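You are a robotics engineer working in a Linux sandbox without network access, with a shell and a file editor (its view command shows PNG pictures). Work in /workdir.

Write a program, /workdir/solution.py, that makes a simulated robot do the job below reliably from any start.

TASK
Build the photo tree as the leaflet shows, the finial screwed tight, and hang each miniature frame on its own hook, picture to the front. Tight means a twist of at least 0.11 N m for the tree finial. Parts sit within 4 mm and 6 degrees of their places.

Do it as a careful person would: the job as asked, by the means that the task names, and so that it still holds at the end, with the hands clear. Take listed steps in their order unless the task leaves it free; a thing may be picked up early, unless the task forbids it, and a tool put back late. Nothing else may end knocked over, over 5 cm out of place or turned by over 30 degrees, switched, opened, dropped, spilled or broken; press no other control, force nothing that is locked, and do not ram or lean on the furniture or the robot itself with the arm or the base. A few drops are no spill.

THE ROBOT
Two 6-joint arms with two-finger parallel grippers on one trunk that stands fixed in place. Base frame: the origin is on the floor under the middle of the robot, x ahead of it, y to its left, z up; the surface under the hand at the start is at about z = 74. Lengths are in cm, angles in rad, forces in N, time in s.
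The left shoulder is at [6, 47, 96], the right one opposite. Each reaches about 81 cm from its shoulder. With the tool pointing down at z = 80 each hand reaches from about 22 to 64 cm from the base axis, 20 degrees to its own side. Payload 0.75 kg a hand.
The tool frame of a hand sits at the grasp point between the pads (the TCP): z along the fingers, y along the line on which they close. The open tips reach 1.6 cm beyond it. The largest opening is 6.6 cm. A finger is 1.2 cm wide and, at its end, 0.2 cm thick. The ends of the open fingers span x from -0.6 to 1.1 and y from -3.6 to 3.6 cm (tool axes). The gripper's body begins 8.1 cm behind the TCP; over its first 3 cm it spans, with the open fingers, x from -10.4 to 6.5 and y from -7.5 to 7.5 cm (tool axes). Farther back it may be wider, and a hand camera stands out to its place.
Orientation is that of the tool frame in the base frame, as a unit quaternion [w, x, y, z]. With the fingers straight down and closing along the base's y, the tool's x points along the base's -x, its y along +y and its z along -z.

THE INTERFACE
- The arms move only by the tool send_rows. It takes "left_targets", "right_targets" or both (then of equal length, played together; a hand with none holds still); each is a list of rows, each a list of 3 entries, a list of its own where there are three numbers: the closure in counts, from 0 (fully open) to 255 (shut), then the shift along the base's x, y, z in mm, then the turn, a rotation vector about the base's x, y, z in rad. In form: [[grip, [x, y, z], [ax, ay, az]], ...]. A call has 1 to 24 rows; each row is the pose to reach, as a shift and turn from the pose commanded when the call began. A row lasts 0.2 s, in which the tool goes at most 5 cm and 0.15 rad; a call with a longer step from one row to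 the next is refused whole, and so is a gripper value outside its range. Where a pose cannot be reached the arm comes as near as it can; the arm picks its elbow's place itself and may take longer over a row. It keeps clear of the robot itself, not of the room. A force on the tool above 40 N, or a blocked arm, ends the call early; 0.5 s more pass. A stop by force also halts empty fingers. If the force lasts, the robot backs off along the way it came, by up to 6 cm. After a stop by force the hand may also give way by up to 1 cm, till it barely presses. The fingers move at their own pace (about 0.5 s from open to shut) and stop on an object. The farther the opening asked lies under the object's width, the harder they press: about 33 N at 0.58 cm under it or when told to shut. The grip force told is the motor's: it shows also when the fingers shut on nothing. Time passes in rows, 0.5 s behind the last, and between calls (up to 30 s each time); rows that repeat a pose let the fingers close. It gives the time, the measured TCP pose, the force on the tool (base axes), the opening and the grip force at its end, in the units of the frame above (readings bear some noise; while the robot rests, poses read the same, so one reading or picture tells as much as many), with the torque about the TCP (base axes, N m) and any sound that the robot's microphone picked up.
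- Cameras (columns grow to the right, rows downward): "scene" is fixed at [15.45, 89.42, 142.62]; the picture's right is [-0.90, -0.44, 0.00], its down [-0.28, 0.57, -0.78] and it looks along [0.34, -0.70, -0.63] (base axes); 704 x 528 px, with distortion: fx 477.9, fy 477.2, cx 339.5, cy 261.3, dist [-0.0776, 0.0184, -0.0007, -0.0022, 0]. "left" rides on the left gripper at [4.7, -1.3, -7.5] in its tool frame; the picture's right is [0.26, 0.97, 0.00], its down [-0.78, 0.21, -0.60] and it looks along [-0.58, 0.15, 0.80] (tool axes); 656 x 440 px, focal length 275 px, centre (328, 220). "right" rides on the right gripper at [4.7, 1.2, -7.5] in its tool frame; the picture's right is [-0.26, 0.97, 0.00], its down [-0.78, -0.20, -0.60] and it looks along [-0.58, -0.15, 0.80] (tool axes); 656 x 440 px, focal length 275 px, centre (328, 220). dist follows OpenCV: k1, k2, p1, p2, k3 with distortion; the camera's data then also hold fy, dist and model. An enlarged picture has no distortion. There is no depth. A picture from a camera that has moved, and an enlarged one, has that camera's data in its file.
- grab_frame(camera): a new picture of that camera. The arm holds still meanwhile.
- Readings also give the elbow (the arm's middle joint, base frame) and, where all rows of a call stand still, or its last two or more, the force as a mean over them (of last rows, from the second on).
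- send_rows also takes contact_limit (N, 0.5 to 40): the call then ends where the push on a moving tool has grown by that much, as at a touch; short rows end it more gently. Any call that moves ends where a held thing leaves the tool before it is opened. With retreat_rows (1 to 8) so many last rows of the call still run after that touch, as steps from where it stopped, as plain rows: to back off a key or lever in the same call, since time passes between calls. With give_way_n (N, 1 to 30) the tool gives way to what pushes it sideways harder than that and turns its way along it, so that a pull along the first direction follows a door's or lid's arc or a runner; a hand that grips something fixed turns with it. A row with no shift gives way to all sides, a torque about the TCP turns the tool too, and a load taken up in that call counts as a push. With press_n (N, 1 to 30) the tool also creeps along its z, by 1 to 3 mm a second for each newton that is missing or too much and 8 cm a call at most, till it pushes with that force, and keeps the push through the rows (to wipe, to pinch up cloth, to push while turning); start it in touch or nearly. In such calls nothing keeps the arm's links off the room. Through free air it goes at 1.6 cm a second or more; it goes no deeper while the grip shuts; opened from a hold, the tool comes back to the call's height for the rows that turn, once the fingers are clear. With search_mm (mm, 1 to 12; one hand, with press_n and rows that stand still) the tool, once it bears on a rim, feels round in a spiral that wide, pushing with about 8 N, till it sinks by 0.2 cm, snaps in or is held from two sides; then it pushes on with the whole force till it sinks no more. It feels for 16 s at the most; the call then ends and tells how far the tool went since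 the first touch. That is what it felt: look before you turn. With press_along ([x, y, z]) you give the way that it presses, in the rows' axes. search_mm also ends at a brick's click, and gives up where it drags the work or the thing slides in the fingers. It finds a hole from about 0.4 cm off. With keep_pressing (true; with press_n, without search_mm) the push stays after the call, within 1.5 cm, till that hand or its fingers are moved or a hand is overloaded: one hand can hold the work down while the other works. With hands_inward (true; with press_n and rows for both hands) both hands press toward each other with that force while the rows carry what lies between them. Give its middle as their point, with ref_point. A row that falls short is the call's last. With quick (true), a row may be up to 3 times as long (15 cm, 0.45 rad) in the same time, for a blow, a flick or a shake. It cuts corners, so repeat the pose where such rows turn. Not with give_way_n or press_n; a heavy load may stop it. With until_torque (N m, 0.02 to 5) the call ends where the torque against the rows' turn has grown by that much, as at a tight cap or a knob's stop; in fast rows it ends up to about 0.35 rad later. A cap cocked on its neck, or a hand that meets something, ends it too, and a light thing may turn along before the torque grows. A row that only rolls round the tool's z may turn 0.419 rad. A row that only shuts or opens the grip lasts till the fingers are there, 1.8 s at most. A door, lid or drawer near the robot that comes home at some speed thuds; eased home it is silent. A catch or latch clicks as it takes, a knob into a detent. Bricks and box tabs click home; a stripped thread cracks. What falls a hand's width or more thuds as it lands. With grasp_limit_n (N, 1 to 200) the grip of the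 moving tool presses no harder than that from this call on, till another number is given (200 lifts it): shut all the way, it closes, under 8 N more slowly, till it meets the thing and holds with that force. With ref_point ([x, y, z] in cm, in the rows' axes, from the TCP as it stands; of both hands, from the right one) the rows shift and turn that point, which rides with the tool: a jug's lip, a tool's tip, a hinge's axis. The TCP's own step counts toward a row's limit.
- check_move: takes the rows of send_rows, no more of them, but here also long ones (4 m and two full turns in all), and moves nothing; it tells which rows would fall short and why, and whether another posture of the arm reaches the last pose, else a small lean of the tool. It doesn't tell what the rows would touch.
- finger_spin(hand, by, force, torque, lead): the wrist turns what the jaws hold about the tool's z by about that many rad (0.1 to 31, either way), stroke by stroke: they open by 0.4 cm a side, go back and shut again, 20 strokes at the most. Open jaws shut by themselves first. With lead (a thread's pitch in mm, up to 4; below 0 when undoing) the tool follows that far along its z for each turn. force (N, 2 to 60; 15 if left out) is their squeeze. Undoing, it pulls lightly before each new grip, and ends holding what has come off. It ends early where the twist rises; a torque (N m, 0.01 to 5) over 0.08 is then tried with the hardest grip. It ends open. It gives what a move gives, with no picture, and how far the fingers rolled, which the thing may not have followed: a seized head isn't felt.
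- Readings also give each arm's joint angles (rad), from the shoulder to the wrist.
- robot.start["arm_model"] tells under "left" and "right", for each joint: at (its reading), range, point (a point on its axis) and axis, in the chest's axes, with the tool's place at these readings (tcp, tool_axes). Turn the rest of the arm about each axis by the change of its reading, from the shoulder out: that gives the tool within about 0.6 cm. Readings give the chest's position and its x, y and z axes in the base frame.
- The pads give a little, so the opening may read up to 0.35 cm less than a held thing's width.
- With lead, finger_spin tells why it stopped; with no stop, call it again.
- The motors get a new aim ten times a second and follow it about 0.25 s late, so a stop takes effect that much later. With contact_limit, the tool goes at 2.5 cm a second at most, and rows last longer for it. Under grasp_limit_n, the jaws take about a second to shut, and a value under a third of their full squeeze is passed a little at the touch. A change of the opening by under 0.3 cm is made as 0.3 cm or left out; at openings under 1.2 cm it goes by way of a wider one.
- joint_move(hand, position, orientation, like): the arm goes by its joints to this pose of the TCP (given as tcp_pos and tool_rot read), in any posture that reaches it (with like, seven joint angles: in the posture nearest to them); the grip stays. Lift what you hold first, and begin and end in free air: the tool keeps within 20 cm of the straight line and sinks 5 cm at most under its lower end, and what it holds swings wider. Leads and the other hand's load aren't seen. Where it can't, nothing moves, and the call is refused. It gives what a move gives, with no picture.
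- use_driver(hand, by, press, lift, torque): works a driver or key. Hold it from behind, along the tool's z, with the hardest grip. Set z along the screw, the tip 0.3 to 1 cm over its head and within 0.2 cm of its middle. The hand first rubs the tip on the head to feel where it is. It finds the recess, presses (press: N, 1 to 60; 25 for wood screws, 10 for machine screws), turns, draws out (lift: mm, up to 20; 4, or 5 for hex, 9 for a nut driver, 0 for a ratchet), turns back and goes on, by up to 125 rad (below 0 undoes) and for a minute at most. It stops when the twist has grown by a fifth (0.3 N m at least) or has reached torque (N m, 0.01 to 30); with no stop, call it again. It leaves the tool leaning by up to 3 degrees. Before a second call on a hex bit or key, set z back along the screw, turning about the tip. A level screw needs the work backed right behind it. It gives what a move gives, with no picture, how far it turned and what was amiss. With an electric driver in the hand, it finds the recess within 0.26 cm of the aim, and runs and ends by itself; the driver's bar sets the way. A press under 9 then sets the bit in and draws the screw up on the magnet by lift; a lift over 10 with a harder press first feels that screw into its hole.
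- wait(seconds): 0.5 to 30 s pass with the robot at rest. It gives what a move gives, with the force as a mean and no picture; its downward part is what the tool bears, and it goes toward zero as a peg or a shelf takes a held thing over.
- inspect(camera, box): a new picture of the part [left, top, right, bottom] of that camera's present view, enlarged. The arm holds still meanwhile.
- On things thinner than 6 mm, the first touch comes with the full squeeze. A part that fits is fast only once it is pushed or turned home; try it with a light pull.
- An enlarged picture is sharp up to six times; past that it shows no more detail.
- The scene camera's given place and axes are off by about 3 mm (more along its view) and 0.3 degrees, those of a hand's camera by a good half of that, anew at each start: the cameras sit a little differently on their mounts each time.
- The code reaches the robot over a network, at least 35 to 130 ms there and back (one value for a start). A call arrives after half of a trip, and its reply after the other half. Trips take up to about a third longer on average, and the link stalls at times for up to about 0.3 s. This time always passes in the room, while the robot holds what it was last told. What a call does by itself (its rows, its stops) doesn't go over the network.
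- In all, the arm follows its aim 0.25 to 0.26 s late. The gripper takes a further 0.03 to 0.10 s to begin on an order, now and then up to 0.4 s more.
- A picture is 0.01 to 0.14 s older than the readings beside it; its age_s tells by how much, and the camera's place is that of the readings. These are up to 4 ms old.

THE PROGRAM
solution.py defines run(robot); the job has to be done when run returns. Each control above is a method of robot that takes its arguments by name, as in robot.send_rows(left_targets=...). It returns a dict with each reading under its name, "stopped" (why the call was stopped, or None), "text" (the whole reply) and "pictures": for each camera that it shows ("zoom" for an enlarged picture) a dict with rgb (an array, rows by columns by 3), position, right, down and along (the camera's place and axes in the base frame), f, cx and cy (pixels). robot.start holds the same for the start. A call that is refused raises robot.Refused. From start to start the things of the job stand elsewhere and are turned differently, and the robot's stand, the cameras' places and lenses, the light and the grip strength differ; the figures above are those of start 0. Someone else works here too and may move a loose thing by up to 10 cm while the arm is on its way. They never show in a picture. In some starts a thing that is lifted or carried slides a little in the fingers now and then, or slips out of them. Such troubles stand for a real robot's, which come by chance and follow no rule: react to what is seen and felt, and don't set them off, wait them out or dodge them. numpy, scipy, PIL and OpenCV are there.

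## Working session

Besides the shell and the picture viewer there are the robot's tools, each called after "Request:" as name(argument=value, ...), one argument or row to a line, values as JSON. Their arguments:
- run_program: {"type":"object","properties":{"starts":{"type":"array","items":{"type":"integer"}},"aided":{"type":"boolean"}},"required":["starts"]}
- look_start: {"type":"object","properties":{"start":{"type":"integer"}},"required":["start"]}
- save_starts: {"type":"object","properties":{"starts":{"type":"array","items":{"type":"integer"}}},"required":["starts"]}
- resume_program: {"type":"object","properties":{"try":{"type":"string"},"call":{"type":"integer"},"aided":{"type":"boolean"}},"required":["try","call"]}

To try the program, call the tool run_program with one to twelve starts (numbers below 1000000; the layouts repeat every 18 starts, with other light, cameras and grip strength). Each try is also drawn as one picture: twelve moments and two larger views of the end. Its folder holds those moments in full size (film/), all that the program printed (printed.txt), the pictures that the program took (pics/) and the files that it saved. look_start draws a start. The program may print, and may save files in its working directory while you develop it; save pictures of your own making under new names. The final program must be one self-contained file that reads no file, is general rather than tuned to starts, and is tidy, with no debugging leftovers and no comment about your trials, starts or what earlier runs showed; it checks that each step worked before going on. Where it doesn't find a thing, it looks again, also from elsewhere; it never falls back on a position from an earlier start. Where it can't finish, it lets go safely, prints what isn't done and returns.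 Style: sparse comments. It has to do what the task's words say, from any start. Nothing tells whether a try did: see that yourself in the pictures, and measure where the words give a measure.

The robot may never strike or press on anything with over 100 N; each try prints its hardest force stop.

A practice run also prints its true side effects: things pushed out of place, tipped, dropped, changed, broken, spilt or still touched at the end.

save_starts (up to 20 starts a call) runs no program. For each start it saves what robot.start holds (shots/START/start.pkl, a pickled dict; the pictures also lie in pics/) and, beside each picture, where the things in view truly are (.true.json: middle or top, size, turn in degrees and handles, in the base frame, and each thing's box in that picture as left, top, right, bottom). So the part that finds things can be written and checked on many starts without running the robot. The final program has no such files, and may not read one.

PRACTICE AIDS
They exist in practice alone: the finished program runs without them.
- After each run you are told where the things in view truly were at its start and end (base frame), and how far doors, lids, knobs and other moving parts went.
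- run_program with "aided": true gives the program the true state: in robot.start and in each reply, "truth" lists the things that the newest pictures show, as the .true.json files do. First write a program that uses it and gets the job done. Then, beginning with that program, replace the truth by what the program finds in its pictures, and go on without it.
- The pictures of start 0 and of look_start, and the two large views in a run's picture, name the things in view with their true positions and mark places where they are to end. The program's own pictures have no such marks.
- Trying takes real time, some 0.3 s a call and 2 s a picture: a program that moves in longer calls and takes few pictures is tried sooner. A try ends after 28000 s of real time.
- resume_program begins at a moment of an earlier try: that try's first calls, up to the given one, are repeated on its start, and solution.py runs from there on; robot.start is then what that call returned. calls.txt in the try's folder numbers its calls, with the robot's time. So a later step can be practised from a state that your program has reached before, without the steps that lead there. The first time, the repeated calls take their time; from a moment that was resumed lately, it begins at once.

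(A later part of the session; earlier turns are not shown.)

Request:
run_program(
  starts=[1,2,3,6,7,8,9,12,13,14,15,16],
)

```text
start 1: the program ran to its end; ended at 1165 s after 629 calls; force stops 0; side effects: none; picture: runs/033_start1/film.png
truly, at the start (base frame, cm): plain trunk piece middle [51.2, 30.7, 79.1], turned -95.0 degrees; long branch middle [44.5, 53.9, 76.3], turned 160.0 degrees; plain trunk piece middle [44.2, 31.3, 79.1], turned -95.0 degrees; middle branch middle [45.8, 43.8, 77.5], turned -5.0 degrees; threaded trunk piece middle [37.3, 31.9, 78.8], turned -95.0 degrees; short branch middle [49.5, 19.1, 75.7], turned -167.0 degrees; title plate middle [33.6, -25.5, 76.0], turned -95.0 degrees; red miniature frame middle [42.1, -26.2, 78.6], turned -95.0 degrees; blue miniature frame middle [51.3, -18.7, 78.6], turned -95.0 degrees; green miniature frame middle [41.4, -34.5, 78.6], turned -95.0 degrees; yellow miniature frame middle [50.6, -27.0, 78.6], turned -95.0 degrees; white miniature frame middle [49.8, -35.3, 78.6], turned -95.0 degrees; purple miniature frame middle [42.8, -18.0, 78.6], turned -95.0 degrees; tree finial middle [33.2, 39.6, 76.1], turned -61.0 degrees; miniature board middle [41.1, -26.1, 74.8], turned -95.0 degrees; tree foot middle [45.0, 7.0, 75.8], turned -90.0 degrees
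truly, at the end (base frame, cm): plain trunk piece middle [37.0, 7.0, 88.0], turned -79.0 degrees; long branch middle [36.1, 6.9, 84.0], turned -81.0 degrees; plain trunk piece middle [37.0, 7.0, 80.5], turned -79.0 degrees; middle branch middle [36.1, 6.9, 91.5], turned -81.0 degrees; threaded trunk piece middle [37.0, 7.0, 95.2], turned -80.0 degrees; short branch middle [36.1, 6.9, 99.0], turned -83.0 degrees; title plate middle [32.8, 6.1, 76.6], turned -78.0 degrees; red miniature frame middle [33.3, -9.8, 74.6], turned 10.0 degrees; blue miniature frame middle [51.3, -18.7, 78.6], turned -95.0 degrees; green miniature frame middle [41.3, -34.4, 78.6], turned -95.0 degrees; yellow miniature frame middle [50.5, -27.0, 78.6], turned -95.0 degrees; white miniature frame middle [49.8, -35.2, 78.6], turned -95.0 degrees; purple miniature frame middle [42.8, -17.9, 78.6], turned -95.0 degrees; tree finial middle [37.0, 7.0, 100.0], turned 73.0 degrees; branch board middle [41.6, 41.0, 75.4], turned -95.0 degrees; miniature board middle [41.1, -26.1, 74.8], turned -95.0 degrees
TROUBLE 609 ['finial'] Trouble('the red frame misses its hook')
TROUBLE 616 ['finial'] Trouble('no way to handle the red')
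TROUBLE 619 ['finial'] Trouble('no way to handle the red')
TROUBLE 621 ['finial'] Trouble('no way to handle the red')
TROUBLE 623 ['finial'] Trouble('no way to handle the red')
TROUBLE 625 ['finial'] Trouble('no way to handle the red')
Not done: red, blue, green, yellow, white, purple
calls 629 wall 2035 cpu 222

start 2: the program ran to its end; ended at 565 s after 354 calls; force stops 0; side effects: none; picture: runs/033_start2/film.png
truly, at the start (base frame, cm): plain trunk piece middle [54.3, 17.1, 79.1], turned -95.0 degrees; long branch middle [48.8, 40.2, 76.2], turned -11.0 degrees; plain trunk piece middle [47.4, 17.7, 79.1], turned -95.0 degrees; middle branch middle [48.9, 30.2, 77.5], turned -5.0 degrees; threaded trunk piece middle [40.4, 18.3, 78.8], turned -95.0 degrees; short branch middle [55.1, 6.3, 75.7], turned -174.0 degrees; title plate middle [39.1, -37.4, 76.0], turned -101.0 degrees; red miniature frame middle [47.5, -39.0, 78.6], turned -101.0 degrees; blue miniature frame middle [57.4, -32.4, 78.6], turned -101.0 degrees; green miniature frame middle [45.9, -47.1, 78.6], turned -101.0 degrees; yellow miniature frame middle [55.8, -40.6, 78.6], turned -101.0 degrees; white miniature frame middle [54.3, -48.7, 78.6], turned -101.0 degrees; purple miniature frame middle [49.0, -30.8, 78.6], turned -101.0 degrees; tree finial middle [36.4, 22.9, 76.1], turned -116.0 degrees; tree foot middle [50.0, -8.0, 75.8], turned -90.0 degrees; branch board middle [44.7, 27.4, 75.4], turned -95.0 degrees
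truly, at the end (base frame, cm): plain trunk piece middle [36.8, 4.3, 80.5], turned -78.0 degrees; long branch middle [35.9, 4.1, 84.0], turned -78.0 degrees; plain trunk piece middle [36.7, 4.3, 88.0], turned -79.0 degrees; middle branch middle [35.8, 4.1, 91.5], turned -78.0 degrees; threaded trunk piece middle [36.8, 4.3, 95.2], turned -79.0 degrees; short branch middle [48.2, -2.6, 75.6], turned 140.0 degrees; title plate middle [39.1, -37.4, 76.0], turned -101.0 degrees; red miniature frame middle [47.5, -39.0, 78.6], turned -101.0 degrees; blue miniature frame middle [57.4, -32.4, 78.6], turned -101.0 degrees; green miniature frame middle [45.9, -47.1, 78.6], turned -101.0 degrees; yellow miniature frame middle [55.8, -40.6, 78.6], turned -101.0 degrees; white miniature frame middle [54.3, -48.7, 78.6], turned -101.0 degrees; purple miniature frame middle [49.0, -30.8, 78.6], turned -101.0 degrees; tree finial middle [36.2, 23.0, 76.1], turned -116.0 degrees; branch board middle [44.5, 27.5, 75.4], turned -95.0 degrees; miniature board middle [46.5, -38.8, 74.8], turned -101.0 degrees
TROUBLE 303 ['threaded trunk'] short
TROUBLE 342 ['threaded trunk'] short
TROUBLE 344 ['threaded trunk'] Trouble('no way to handle the short')
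TROUBLE 346 ['threaded trunk'] Trouble('no way to handle the short')
TROUBLE 348 ['threaded trunk'] Trouble('no way to handle the short')
TROUBLE 350 ['threaded trunk'] Trouble('no way to handle the short')
Not done: short, plate, finial, red, blue, green, yellow, white, purple
calls 354 wall 1205 cpu 170

start 3: the program did not end by itself; ended at 14 s after 7 calls; force stops 0; side effects: none; picture: runs/033_start3/film.png
truly, at the start (base frame, cm): plain trunk piece middle [53.2, 36.1, 79.1], turned -104.0 degrees; long branch middle [47.6, 56.7, 77.5], turned -14.0 degrees; plain trunk piece middle [46.5, 37.8, 79.1], turned -104.0 degrees; middle branch middle [50.0, 49.9, 77.5], turned -14.0 degrees; threaded trunk piece middle [39.7, 39.5, 78.8], turned -104.0 degrees; short branch middle [62.0, 38.9, 75.7], turned -20.0 degrees; title plate middle [37.1, -16.6, 76.0], turned -96.0 degrees; red miniature frame middle [45.5, -17.5, 78.6], turned -96.0 degrees; blue miniature frame middle [54.8, -10.2, 78.6], turned -96.0 degrees; green miniature frame middle [44.6, -25.8, 78.6], turned -96.0 degrees; yellow miniature frame middle [54.0, -18.4, 78.6], turned -96.0 degrees; white miniature frame middle [53.1, -26.7, 78.6], turned -96.0 degrees; purple miniature frame middle [46.4, -9.3, 78.6], turned -96.0 degrees; tree finial middle [35.4, 45.0, 76.1], turned -119.0 degrees; miniature board middle [44.5, -17.4, 74.8], turned -96.0 degrees; tree foot middle [50.0, 12.0, 75.8], turned -90.0 degrees
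truly, at the end (base frame, cm): plain trunk piece middle [53.2, 36.1, 79.1], turned -104.0 degrees; long branch middle [47.6, 56.7, 77.5], turned -14.0 degrees; plain trunk piece middle [46.5, 37.8, 79.1], turned -104.0 degrees; middle branch middle [50.0, 49.9, 77.5], turned -14.0 degrees; threaded trunk piece middle [39.7, 39.5, 78.8], turned -104.0 degrees; short branch middle [62.0, 38.9, 75.7], turned -20.0 degrees; title plate middle [37.1, -16.6, 76.0], turned -96.0 degrees; red miniature frame middle [45.5, -17.5, 78.6], turned -96.0 degrees; blue miniature frame middle [54.8, -10.2, 78.6], turned -96.0 degrees; green miniature frame middle [44.6, -25.8, 78.6], turned -96.0 degrees; yellow miniature frame middle [54.0, -18.4, 78.6], turned -96.0 degrees; white miniature frame middle [53.1, -26.7, 78.6], turned -96.0 degrees; purple miniature frame middle [46.4, -9.3, 78.6], turned -96.0 degrees; tree finial middle [35.4, 45.0, 76.1], turned -119.0 degrees; miniature board middle [44.5, -17.4, 74.8], turned -96.0 degrees

start 6: the program did not end by itself; ended at 105 s after 39 calls; force stops 0; side effects: none; picture: runs/033_start6/film.png
truly, at the start (base frame, cm): plain trunk piece middle [62.6, 17.3, 79.1], turned -94.0 degrees; long branch middle [53.5, 36.6, 77.5], turned -4.0 degrees; plain trunk piece middle [55.6, 17.8, 79.1], turned -94.0 degrees; middle branch middle [57.0, 30.3, 77.5], turned -4.0 degrees; threaded trunk piece middle [48.6, 18.3, 78.8], turned -94.0 degrees; short branch middle [68.7, 11.5, 75.7], turned 97.0 degrees; title plate middle [42.7, -35.6, 76.0], turned -87.0 degrees; red miniature frame middle [51.2, -35.2, 78.6], turned -87.0 degrees; blue miniature frame middle [59.3, -26.6, 78.6], turned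 -87.0 degrees; green miniature frame middle [51.5, -43.5, 78.6], turned -87.0 degrees; yellow miniature frame middle [59.6, -34.9, 78.6], turned -87.0 degrees; white miniature frame middle [60.0, -43.1, 78.6], turned -87.0 degrees; purple miniature frame middle [50.8, -27.0, 78.6], turned -87.0 degrees; tree finial middle [39.8, 19.7, 76.1], turned 14.0 degrees; miniature board middle [50.2, -35.3, 74.8], turned -87.0 degrees; tree foot middle [55.0, -3.0, 75.8], turned -90.0 degrees
truly, at the end (base frame, cm): plain trunk piece middle [62.6, 17.3, 79.1], turned -94.0 degrees; long branch middle [53.5, 36.6, 77.5], turned -4.0 degrees; plain trunk piece middle [55.6, 17.8, 79.1], turned -94.0 degrees; middle branch middle [57.0, 30.3, 77.5], turned -4.0 degrees; threaded trunk piece middle [48.6, 18.3, 78.8], turned -94.0 degrees; short branch middle [68.7, 11.5, 75.7], turned 97.0 degrees; title plate middle [42.7, -35.6, 76.0], turned -87.0 degrees; red miniature frame middle [51.2, -35.2, 78.6], turned -87.0 degrees; blue miniature frame middle [59.3, -26.6, 78.6], turned -87.0 degrees; green miniature frame middle [51.5, -43.5, 78.6], turned -87.0 degrees; yellow miniature frame middle [59.6, -34.9, 78.6], turned -87.0 degrees; white miniature frame middle [60.0, -43.1, 78.6], turned -87.0 degrees; purple miniature frame middle [50.8, -27.0, 78.6], turned -87.0 degrees; tree finial middle [39.8, 19.7, 76.1], turned 14.0 degrees; branch board middle [52.8, 27.5, 75.4], turned -94.0 degrees

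start 7: the program ran to its end; ended at 557 s after 285 calls; force stops 0; side effects: none; picture: runs/033_start7/film.png
truly, at the start (base frame, cm): plain trunk piece middle [56.6, 27.5, 79.1], turned -84.0 degrees; long branch middle [45.3, 52.2, 75.0], turned 178.0 degrees; plain trunk piece middle [49.6, 26.8, 79.1], turned -84.0 degrees; middle branch middle [48.9, 39.4, 77.5], turned 6.0 degrees; threaded trunk piece middle [42.7, 26.1, 78.8], turned -84.0 degrees; short branch middle [61.1, 33.3, 76.3], turned 174.0 degrees; title plate middle [37.6, -29.5, 76.0], turned -93.0 degrees; red miniature frame middle [46.0, -29.9, 78.6], turned -93.0 degrees; blue miniature frame middle [55.0, -22.1, 78.6], turned -93.0 degrees; green miniature frame middle [45.6, -38.2, 78.6], turned -93.0 degrees; yellow miniature frame middle [54.5, -30.3, 78.6], turned -93.0 degrees; white miniature frame middle [54.1, -38.6, 78.6], turned -93.0 degrees; purple miniature frame middle [46.5, -21.6, 78.6], turned -93.0 degrees; tree finial middle [36.7, 24.3, 76.1], turned 51.0 degrees; tree foot middle [50.0, 2.0, 75.8], turned -90.0 degrees; miniature board middle [45.0, -29.8, 74.8], turned -93.0 degrees
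truly, at the end (base frame, cm): plain trunk piece middle [36.1, 5.9, 88.0], turned -77.0 degrees; long branch middle [35.3, 5.7, 84.0], turned -77.0 degrees; plain trunk piece middle [36.1, 5.9, 80.5], turned -77.0 degrees; middle branch middle [35.2, 5.7, 91.5], turned -77.0 degrees; threaded trunk piece middle [36.1, 5.9, 95.2], turned -77.0 degrees; short branch middle [69.9, 1.2, 75.6], turned -130.0 degrees; title plate middle [37.6, -29.5, 76.0], turned -93.0 degrees; red miniature frame middle [46.0, -29.9, 78.6], turned -93.0 degrees; blue miniature frame middle [55.0, -22.1, 78.6], turned -93.0 degrees; green miniature frame middle [45.6, -38.2, 78.6], turned -93.0 degrees; yellow miniature frame middle [54.5, -30.3, 78.6], turned -93.0 degrees; white miniature frame middle [54.1, -38.6, 78.6], turned -93.0 degrees; purple miniature frame middle [46.5, -21.6, 78.6], turned -93.0 degrees; tree finial middle [36.7, 24.4, 76.1], turned 51.0 degrees; branch board middle [45.2, 36.0, 75.4], turned -84.0 degrees; miniature board middle [45.0, -29.8, 74.8], turned -93.0 degrees
TESTDROP short [53. 15. 90.]
TROUBLE 268 ['threaded trunk'] Stopped('test drop')
TROUBLE 276 ['threaded trunk'] Trouble('no way to handle the short')
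TROUBLE 279 ['threaded trunk'] Trouble('no way to handle the short')
TROUBLE 281 ['threaded trunk'] Trouble('no way to handle the short')
TROUBLE 283 ['threaded trunk'] Trouble('no way to handle the short')
TROUBLE 285 ['threaded trunk'] Trouble('no way to handle the short')
Not done: short, plate, finial, red, blue, green, yellow, white, purple
calls 285 wall 1264 cpu 183

start 8: the program ran to its end; ended at 626 s after 395 calls; force stops 0; side effects: none; picture: runs/033_start8/film.png
truly, at the start (base frame, cm): plain trunk piece middle [53.7, 27.2, 79.1], turned -84.0 degrees; long branch middle [41.2, 44.6, 77.5], turned 6.0 degrees; plain trunk piece middle [46.7, 26.5, 79.1], turned -84.0 degrees; middle branch middle [45.9, 39.1, 77.5], turned 6.0 degrees; threaded trunk piece middle [39.8, 25.7, 78.8], turned -84.0 degrees; short branch middle [62.5, 24.2, 75.7], turned 39.0 degrees; title plate middle [33.9, -22.7, 76.0], turned -101.0 degrees; red miniature frame middle [42.3, -24.3, 78.6], turned -101.0 degrees; blue miniature frame middle [52.1, -17.6, 78.6], turned -101.0 degrees; green miniature frame middle [40.8, -32.4, 78.6], turned -101.0 degrees; yellow miniature frame middle [50.6, -25.8, 78.6], turned -101.0 degrees; white miniature frame middle [49.1, -34.0, 78.6], turned -101.0 degrees; purple miniature frame middle [43.8, -16.1, 78.6], turned -101.0 degrees; tree finial middle [33.7, 33.9, 76.1], turned -176.0 degrees; miniature board middle [41.3, -24.1, 74.8], turned -101.0 degrees; tree leaflet middle [69.5, -21.4, 87.3], turned -90.0 degrees
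truly, at the end (base frame, cm): plain trunk piece middle [37.5, 7.2, 88.0], turned -72.0 degrees; long branch middle [36.7, 6.9, 84.0], turned -70.0 degrees; plain trunk piece middle [37.5, 7.2, 80.5], turned -70.0 degrees; middle branch middle [36.7, 6.9, 91.5], turned -72.0 degrees; threaded trunk piece middle [37.6, 7.2, 95.2], turned -72.0 degrees; short branch middle [36.7, 6.9, 99.0], turned -72.0 degrees; title plate middle [33.6, 5.8, 76.6], turned -70.0 degrees; red miniature frame middle [42.3, -24.2, 78.6], turned -101.0 degrees; blue miniature frame middle [52.2, -17.6, 78.6], turned -101.0 degrees; green miniature frame middle [40.7, -32.3, 78.6], turned -101.0 degrees; yellow miniature frame middle [50.6, -25.8, 78.6], turned -101.0 degrees; white miniature frame middle [49.1, -33.9, 78.6], turned -101.0 degrees; purple miniature frame middle [43.8, -16.0, 78.6], turned -101.0 degrees; tree finial middle [39.1, 3.0, 77.3], turned -111.0 degrees; branch board middle [42.3, 35.6, 75.4], turned -84.0 degrees; miniature board middle [41.3, -24.0, 74.8], turned -101.0 degrees
TESTDROP long [42. 18. 88.]
TROUBLE 117 ['lower trunk'] Stopped('test drop')
TESTDROP middle [38.  7. 94.]
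TROUBLE 218 ['upper trunk'] Stopped('test drop')
TESTDROP finial [ 38.   9. 103.]
TROUBLE 382 ['plate'] Stopped('test drop')
TROUBLE 387 ['plate'] Trouble('no way to handle the finial')
TROUBLE 389 ['plate'] Trouble('no way to handle the finial')
TROUBLE 391 ['plate'] Trouble('no way to handle the finial')
TROUBLE 393 ['plate'] Trouble('no way to handle the finial')
TROUBLE 395 ['plate'] Trouble('no way to handle the finial')
Not done: finial, red, blue, green, yellow, white, purple
calls 395 wall 1370 cpu 220

start 9: the program ran to its end; ended at 1358 s after 847 calls; force stops 0; side effects: none; picture: runs/033_start9/film.png
truly, at the start (base frame, cm): plain trunk piece middle [54.8, 20.2, 79.1], turned -101.0 degrees; long branch middle [48.1, 40.5, 77.5], turned -11.0 degrees; plain trunk piece middle [47.9, 21.6, 79.1], turned -101.0 degrees; middle branch middle [50.9, 33.8, 77.5], turned -11.0 degrees; threaded trunk piece middle [41.1, 22.9, 78.8], turned -101.0 degrees; short branch middle [54.1, 27.1, 77.5], turned -11.0 degrees; title plate middle [36.6, -30.9, 76.0], turned -101.0 degrees; red miniature frame middle [45.0, -32.6, 78.6], turned -101.0 degrees; blue miniature frame middle [54.9, -26.1, 78.6], turned -101.0 degrees; green miniature frame middle [43.4, -40.7, 78.6], turned -101.0 degrees; yellow miniature frame middle [53.3, -34.2, 78.6], turned -101.0 degrees; white miniature frame middle [51.7, -42.4, 78.6], turned -101.0 degrees; purple miniature frame middle [46.6, -24.4, 78.6], turned -101.0 degrees; tree finial middle [34.5, 24.9, 76.1], turned 93.0 degrees; miniature board middle [44.0, -32.4, 74.8], turned -101.0 degrees; tree foot middle [50.0, -3.0, 75.8], turned -90.0 degrees
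truly, at the end (base frame, cm): plain trunk piece middle [36.2, 5.2, 88.1], turned -79.0 degrees; long branch middle [35.8, 4.7, 84.0], turned -80.0 degrees; plain trunk piece middle [36.8, 4.7, 80.6], turned -79.0 degrees; middle branch middle [35.0, 5.3, 91.5], turned -81.0 degrees; threaded trunk piece middle [35.4, 5.8, 95.3], turned -79.0 degrees; short branch middle [34.0, 6.0, 98.9], turned -80.0 degrees; title plate middle [32.9, 3.8, 76.6], turned -79.0 degrees; red miniature frame middle [33.3, 18.4, 80.8], turned -81.0 degrees; blue miniature frame middle [37.8, -9.2, 82.2], turned -80.0 degrees; green miniature frame middle [32.6, 14.6, 88.0], turned -77.0 degrees; yellow miniature frame middle [36.2, -4.0, 89.9], turned -81.0 degrees; white miniature frame middle [50.4, -2.7, 76.6], turned 97.0 degrees; purple miniature frame middle [46.6, -24.4, 78.6], turned -101.0 degrees; tree finial middle [34.8, 6.3, 100.0], turned -51.0 degrees; branch board middle [46.3, 31.5, 75.4], turned -101.0 degrees; miniature board middle [44.0, -32.3, 74.8], turned -101.0 degrees
TROUBLE 389 ['short'] Trouble('the plate does not go in')
TESTDROP white [ 53. -20.  96.]
TROUBLE 820 ['yellow'] Stopped('test drop')
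TROUBLE 837 ['yellow'] Trouble('no way to handle the white')
TROUBLE 841 ['yellow'] Trouble('no way to handle the white')
TROUBLE 843 ['yellow'] Trouble('no way to handle the white')
TROUBLE 845 ['yellow'] Trouble('no way to handle the white')
TROUBLE 847 ['yellow'] Trouble('no way to handle the white')
Not done: white, purple
calls 847 wall 2221 cpu 271

start 12: the program ran to its end; ended at 992 s after 508 calls; force stops 0; side effects: none; picture: runs/033_start12/film.png
truly, at the start (base frame, cm): plain trunk piece middle [64.5, 28.4, 79.1], turned -89.0 degrees; long branch middle [40.0, 25.9, 76.3], turned -83.0 degrees; plain trunk piece middle [57.5, 28.3, 79.1], turned -89.0 degrees; middle branch middle [57.7, 40.9, 77.5], turned 1.0 degrees; threaded trunk piece middle [50.5, 28.1, 78.8], turned -89.0 degrees; short branch middle [71.4, 28.5, 75.7], turned -64.0 degrees; title plate middle [48.9, -27.0, 76.0], turned -92.0 degrees; red miniature frame middle [57.4, -27.4, 78.6], turned -92.0 degrees; blue miniature frame middle [66.3, -19.5, 78.6], turned -92.0 degrees; green miniature frame middle [57.1, -35.7, 78.6], turned -92.0 degrees; yellow miniature frame middle [65.9, -27.8, 78.6], turned -92.0 degrees; white miniature frame middle [65.6, -36.1, 78.6], turned -92.0 degrees; purple miniature frame middle [57.8, -19.1, 78.6], turned -92.0 degrees; tree finial middle [46.5, 33.6, 76.1], turned -36.0 degrees; tree foot middle [60.0, 7.0, 75.8], turned -90.0 degrees; branch board middle [53.8, 37.7, 75.4], turned -89.0 degrees
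truly, at the end (base frame, cm): plain trunk piece middle [41.3, 8.8, 80.5], turned -69.0 degrees; long branch middle [40.5, 8.4, 84.0], turned -69.0 degrees; plain trunk piece middle [41.3, 8.8, 88.0], turned -68.0 degrees; middle branch middle [40.5, 8.4, 91.5], turned -67.0 degrees; threaded trunk piece middle [41.3, 8.8, 95.2], turned -68.0 degrees; short branch middle [40.5, 8.4, 99.0], turned -68.0 degrees; title plate middle [37.9, 7.2, 77.4], turned -71.0 degrees; red miniature frame middle [57.4, -27.5, 78.6], turned -92.0 degrees; blue miniature frame middle [66.2, -19.5, 78.6], turned -92.0 degrees; green miniature frame middle [57.1, -35.8, 78.6], turned -92.0 degrees; yellow miniature frame middle [65.9, -27.8, 78.6], turned -92.0 degrees; white miniature frame middle [65.6, -36.1, 78.6], turned -92.0 degrees; purple miniature frame middle [57.7, -19.2, 78.6], turned -92.0 degrees; tree finial middle [46.4, 33.7, 76.1], turned -36.0 degrees; branch board middle [53.7, 37.8, 75.4], turned -89.0 degrees; tree foot middle [41.3, 8.8, 75.8], turned -70.0 degrees
TROUBLE 87 [] Stopped('stopped in row 13 (left hand): the held thing left the tool; the commanded pose is now the 
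TESTDROP plate [37.  7. 78.]
TROUBLE 474 ['short'] Stopped('test drop')
TROUBLE 494 ['short'] Trouble('the plate has moved')
TROUBLE 502 ['short'] Trouble('no way to handle the plate')
TROUBLE 504 ['short'] Trouble('no way to handle the plate')
TROUBLE 506 ['short'] Trouble('no way to handle the plate')
TROUBLE 508 ['short'] Trouble('no way to handle the plate')
Not done: plate, finial, red, blue, green, yellow, white, purple
calls 508 wall 1587 cpu 186

start 13: the program ran to its end; ended at 1856 s after 1049 calls; force stops 0; side effects: none; picture: runs/033_start13/film.png
truly, at the start (base frame, cm): plain trunk piece middle [60.1, 19.2, 79.1], turned -95.0 degrees; long branch middle [50.0, 45.6, 75.0], turned -174.0 degrees; plain trunk piece middle [53.1, 19.8, 79.1], turned -95.0 degrees; middle branch middle [54.7, 32.4, 77.5], turned -5.0 degrees; threaded trunk piece middle [46.1, 20.4, 78.8], turned -95.0 degrees; short branch middle [68.3, 20.8, 75.0], turned 80.0 degrees; title plate middle [42.1, -40.6, 76.0], turned -93.0 degrees; red miniature frame middle [50.6, -41.0, 78.6], turned -93.0 degrees; blue miniature frame middle [59.5, -33.1, 78.6], turned -93.0 degrees; green miniature frame middle [50.2, -49.3, 78.6], turned -93.0 degrees; yellow miniature frame middle [59.1, -41.4, 78.6], turned -93.0 degrees; white miniature frame middle [58.7, -49.7, 78.6], turned -93.0 degrees; purple miniature frame middle [51.0, -32.7, 78.6], turned -93.0 degrees; tree finial middle [41.4, 21.2, 76.1], turned -152.0 degrees; miniature board middle [49.6, -41.0, 74.8], turned -93.0 degrees; tree foot middle [55.0, -8.0, 75.8], turned -90.0 degrees
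truly, at the end (base frame, cm): plain trunk piece middle [36.5, 4.6, 80.5], turned -75.0 degrees; long branch middle [35.6, 4.4, 84.0], turned -77.0 degrees; plain trunk piece middle [36.5, 4.6, 88.0], turned -78.0 degrees; middle branch middle [35.6, 4.5, 91.5], turned -80.0 degrees; threaded trunk piece middle [36.5, 4.6, 95.2], turned -78.0 degrees; short branch middle [35.6, 4.5, 99.0], turned -81.0 degrees; title plate middle [32.4, 3.8, 76.6], turned -78.0 degrees; red miniature frame middle [32.1, 18.0, 81.5], turned -77.0 degrees; blue miniature frame middle [38.3, -9.3, 81.5], turned -78.0 degrees; green miniature frame middle [33.5, 13.7, 89.0], turned -80.0 degrees; yellow miniature frame middle [36.9, -5.0, 89.0], turned -80.0 degrees; white miniature frame middle [34.5, 9.4, 96.5], turned -80.0 degrees; purple miniature frame middle [40.9, -17.1, 74.5], turned -138.0 degrees; tree finial middle [36.5, 4.6, 100.0], turned 130.0 degrees; miniature board middle [49.8, -40.8, 74.8], turned -93.0 degrees; branch board middle [50.2, 29.6, 75.4], turned -95.0 degrees
TROUBLE 65 [] Stopped('stopped in row 4 (right hand): the held thing left the tool; the commanded pose is now the 
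TROUBLE 180 ['lower trunk'] Trouble('the left arm cannot reach there')
TROUBLE 182 ['lower trunk'] Trouble('no way to handle the long')
TROUBLE 184 ['lower trunk'] Trouble('no way to handle the long')
TROUBLE 438 ['threaded trunk'] short
TESTDROP blue [ 56. -25.  80.]
TROUBLE 861 ['red'] Stopped('test drop')
TESTDROP purple [ 47. -14.  98.]
TROUBLE 1032 ['white'] Stopped('test drop')
TROUBLE 1040 ['white'] Trouble('no way to handle the purple')
TROUBLE 1043 ['white'] Trouble('no way to handle the purple')
TROUBLE 1045 ['white'] Trouble('no way to handle the purple')
TROUBLE 1047 ['white'] Trouble('no way to handle the purple')
TROUBLE 1049 ['white'] Trouble('no way to handle the purple')
Not done: purple
calls 1049 wall 2723 cpu 314

start 14: the program ran to its end; ended at 657 s after 232 calls; force stops 0; side effects: none; picture: runs/033_start14/film.png
truly, at the start (base frame, cm): plain trunk piece middle [65.2, 16.2, 79.1], turned -101.0 degrees; long branch middle [58.4, 36.5, 77.5], turned -11.0 degrees; plain trunk piece middle [58.3, 17.5, 79.1], turned -101.0 degrees; middle branch middle [61.2, 29.8, 77.5], turned -11.0 degrees; threaded trunk piece middle [51.4, 18.9, 78.8], turned -101.0 degrees; short branch middle [64.5, 23.1, 77.5], turned -11.0 degrees; title plate middle [47.9, -38.0, 76.0], turned -91.0 degrees; red miniature frame middle [56.4, -38.1, 78.6], turned -91.0 degrees; blue miniature frame middle [65.0, -29.9, 78.6], turned -91.0 degrees; green miniature frame middle [56.3, -46.4, 78.6], turned -91.0 degrees; yellow miniature frame middle [64.9, -38.2, 78.6], turned -91.0 degrees; white miniature frame middle [64.8, -46.5, 78.6], turned -91.0 degrees; purple miniature frame middle [56.5, -29.8, 78.6], turned -91.0 degrees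; tree finial middle [48.6, 24.9, 76.1], turned -147.0 degrees; tree foot middle [60.0, -3.0, 75.8], turned -90.0 degrees; branch board middle [56.7, 27.5, 75.4], turned -101.0 degrees
truly, at the end (base frame, cm): plain trunk piece middle [52.5, 16.7, 75.6], turned -50.0 degrees; long branch middle [40.3, 9.8, 84.0], turned -114.0 degrees; plain trunk piece middle [41.1, 9.5, 80.5], turned -114.0 degrees; middle branch middle [61.2, 29.8, 77.5], turned -11.0 degrees; threaded trunk piece middle [51.5, 19.0, 78.8], turned -101.0 degrees; short branch middle [64.5, 23.1, 77.5], turned -11.0 degrees; title plate middle [47.9, -38.0, 76.0], turned -91.0 degrees; red miniature frame middle [56.4, -38.1, 78.6], turned -91.0 degrees; blue miniature frame middle [65.0, -29.9, 78.6], turned -91.0 degrees; green miniature frame middle [56.3, -46.4, 78.6], turned -91.0 degrees; yellow miniature frame middle [64.9, -38.2, 78.6], turned -91.0 degrees; white miniature frame middle [64.8, -46.5, 78.6], turned -91.0 degrees; purple miniature frame middle [56.5, -29.8, 78.6], turned -91.0 degrees; tree finial middle [48.7, 25.0, 76.1], turned -147.0 degrees; tree foot middle [41.1, 9.5, 75.8], turned -114.0 degrees
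TESTDROP upper trunk [41.  9. 88.]
TROUBLE 214 ['long'] Stopped('test drop')
TROUBLE 222 ['long'] Trouble('no way to handle the upper trunk')
TROUBLE 226 ['long'] Trouble('no way to handle the upper trunk')
TROUBLE 228 ['long'] Trouble('no way to handle the upper trunk')
TROUBLE 230 ['long'] Trouble('no way to handle the upper trunk')
TROUBLE 232 ['long'] Trouble('no way to handle the upper trunk')
Not done: upper trunk, middle, threaded trunk, short, plate, finial, red, blue, green, yellow, white, purple
calls 232 wall 1008 cpu 116

start 15: the program did not end by itself; ended at 13 s after 7 calls; force stops 0; side effects: none; picture: runs/033_start15/film.png
truly, at the start (base frame, cm): plain trunk piece middle [59.0, 14.1, 79.1], turned -94.0 degrees; long branch middle [44.8, 39.2, 75.7], turned 176.0 degrees; plain trunk piece middle [52.0, 14.6, 79.1], turned -94.0 degrees; middle branch middle [53.3, 27.1, 77.5], turned -4.0 degrees; threaded trunk piece middle [45.0, 15.0, 78.8], turned -94.0 degrees; short branch middle [67.9, 17.6, 75.7], turned -17.0 degrees; title plate middle [43.5, -39.3, 76.0], turned -102.0 degrees; red miniature frame middle [51.8, -41.2, 78.6], turned -102.0 degrees; blue miniature frame middle [61.9, -34.9, 78.6], turned -102.0 degrees; green miniature frame middle [50.0, -49.3, 78.6], turned -102.0 degrees; yellow miniature frame middle [60.1, -43.0, 78.6], turned -102.0 degrees; white miniature frame middle [58.3, -51.1, 78.6], turned -102.0 degrees; purple miniature frame middle [53.6, -33.1, 78.6], turned -102.0 degrees; tree finial middle [42.8, 20.1, 76.1], turned -117.0 degrees; miniature board middle [50.8, -41.0, 74.8], turned -102.0 degrees; tree foot middle [55.0, -8.0, 75.8], turned -90.0 degrees
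truly, at the end (base frame, cm): plain trunk piece middle [59.0, 14.1, 79.1], turned -94.0 degrees; long branch middle [44.8, 39.2, 75.7], turned 176.0 degrees; plain trunk piece middle [52.0, 14.6, 79.1], turned -94.0 degrees; middle branch middle [53.3, 27.1, 77.5], turned -4.0 degrees; threaded trunk piece middle [45.0, 15.0, 78.8], turned -94.0 degrees; short branch middle [67.9, 17.6, 75.7], turned -17.0 degrees; title plate middle [43.5, -39.3, 76.0], turned -102.0 degrees; red miniature frame middle [51.8, -41.2, 78.6], turned -102.0 degrees; blue miniature frame middle [61.9, -34.9, 78.6], turned -102.0 degrees; green miniature frame middle [50.0, -49.3, 78.6], turned -102.0 degrees; yellow miniature frame middle [60.1, -43.0, 78.6], turned -102.0 degrees; white miniature frame middle [58.3, -51.1, 78.6], turned -102.0 degrees; purple miniature frame middle [53.6, -33.1, 78.6], turned -102.0 degrees; tree finial middle [42.8, 20.1, 76.1], turned -117.0 degrees; miniature board middle [50.8, -41.0, 74.8], turned -102.0 degrees; branch board middle [49.1, 24.3, 75.4], turned -94.0 degrees

start 16: the program ran to its end; ended at 1745 s after 937 calls; force stops 0; side effects: none; picture: runs/033_start16/film.png
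truly, at the start (base frame, cm): plain trunk piece middle [52.9, 39.8, 79.1], turned -88.0 degrees; long branch middle [29.5, 56.8, 76.3], turned -86.0 degrees; plain trunk piece middle [45.9, 39.6, 79.1], turned -88.0 degrees; middle branch middle [46.0, 52.2, 77.5], turned 2.0 degrees; threaded trunk piece middle [38.9, 39.3, 78.8], turned -88.0 degrees; short branch middle [58.7, 35.2, 75.8], turned 89.0 degrees; title plate middle [31.3, -15.7, 76.0], turned -95.0 degrees; red miniature frame middle [39.7, -16.5, 78.6], turned -95.0 degrees; blue miniature frame middle [48.9, -8.9, 78.6], turned -95.0 degrees; green miniature frame middle [39.0, -24.7, 78.6], turned -95.0 degrees; yellow miniature frame middle [48.2, -17.2, 78.6], turned -95.0 degrees; white miniature frame middle [47.5, -25.5, 78.6], turned -95.0 degrees; purple miniature frame middle [40.5, -8.2, 78.6], turned -95.0 degrees; tree finial middle [31.3, 37.8, 76.1], turned 107.0 degrees; miniature board middle [38.8, -16.4, 74.8], turned -95.0 degrees; branch board middle [42.1, 48.9, 75.4], turned -88.0 degrees
truly, at the end (base frame, cm): long branch middle [38.7, 7.7, 84.0], turned -70.0 degrees; plain trunk piece middle [39.8, 7.9, 80.6], turned 110.0 degrees; middle branch middle [37.8, 8.2, 91.4], turned -72.0 degrees; threaded trunk piece middle [37.9, 8.9, 95.3], turned -70.0 degrees; short branch middle [36.4, 8.9, 98.8], turned -71.0 degrees; title plate middle [36.1, 6.3, 76.6], turned -69.0 degrees; red miniature frame middle [33.7, 13.3, 95.4], turned -72.0 degrees; blue miniature frame middle [48.8, -8.9, 78.6], turned -95.0 degrees; green miniature frame middle [39.0, -24.8, 78.6], turned -95.0 degrees; yellow miniature frame middle [48.1, -17.2, 78.6], turned -95.0 degrees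; white miniature frame middle [47.4, -25.5, 78.6], turned -95.0 degrees; purple miniature frame middle [40.3, -8.2, 78.6], turned -95.0 degrees; tree finial middle [37.1, 9.3, 99.9], turned 46.0 degrees; tree leaflet middle [67.7, -20.5, 87.3], turned -89.0 degrees; miniature board middle [38.6, -16.4, 74.8], turned -95.0 degrees; branch board middle [42.1, 48.9, 75.4], turned -88.0 degrees
TESTDROP lower trunk [39.  8. 80.]
TROUBLE 87 ['foot'] Stopped('test drop')
TESTDROP red [ 38. -18.  83.]
TROUBLE 629 ['finial'] Stopped('test drop')
TROUBLE 717 ['finial'] Trouble('the red has moved')
TROUBLE 751 ['finial'] red
TROUBLE 754 ['finial'] Stopped('stopped in row 8 (left hand): the held thing left the tool; the commanded pose is now the m
TROUBLE 937 ['finial'] Trouble('the red is nowhere to be seen')
CRASH call:2265 < send:929 < _send:2319 < drive:968 < go:1225 < _go:2305 SystemError: enough
calls 937 wall 2455 cpu 379
```

```bash
cd /workdir; ls; ls src dev runs | head -120; wc -l src/*.py; free -m
```

```text
dev
pics
runs
shots
solution.py
src
start0
dev:
all_truth.py
b_models_old.py
calib_an.py
calls.py
colours.py
colours2.py
common.py
data.py
e1.py
e2.py
e3.py
e4.py
ed.py
fake.py
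kin0.py
lib0.py
make.py
maps.py
mont.py
palm_view.py
parts0.py
pnp.py
replay.py
servo_an.py
shape.py
show.py
sites.py
t_search.py
t_survey.py
vis0.py
vis_check.py
viz.py
world4.pkl
x_collect.py
x_drop.py
x_flip.py
x_palm.py
x_servo.py
x_settle.py
x_spin.py
x_spin2.py
x_survey.py
x_truth.py
z_debug.py

runs:
002_start1
003_start1
004_start4
005_start4
007_start22
007_start4
008_start4
009_start4
010_start10
010_start4
011_start4
012_start4
013_start4
014_start4
015_start4
016_start4
017_start4
018_start4
019_start4
020_start4
021_start4
022_start4
023_start4
024_start4
025_start4
026_start4
027_start0
027_start17
028_start12
028_start13
028_start16
028_start2
028_start21
028_start23
028_start26
028_start29
028_start33
028_start7
029_start0
029_start12
029_start13
029_start17
029_start23
029_start26
030_start11
030_start14
030_start3
030_start4
030_start5
030_start9
031_start4
031_start5
032_start0
032_start14
032_start3
032_start4
032_start5
032_start9
033_start1
033_start12
033_start13
033_start14
033_start15
033_start16
033_start2
033_start3
033_start6
033_start7
033_start8
033_start9

src:
a_geom.py
   126 src/a_geom.py
   147 src/b_models.py
    96 src/c_parts.py
    85 src/d_state.py
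   175 src/e_vision.py
   111 src/e_wide.py
   299 src/f_arm.py
   223 src/g_site.py
   186 src/h_plan.py
   218 src/i_find.py
   562 src/j_job.py
  2228 total
               total        used        free      shared  buff/cache   available
Mem:            3984         362        3340          13         516        3622
Swap:              0           0           0
```

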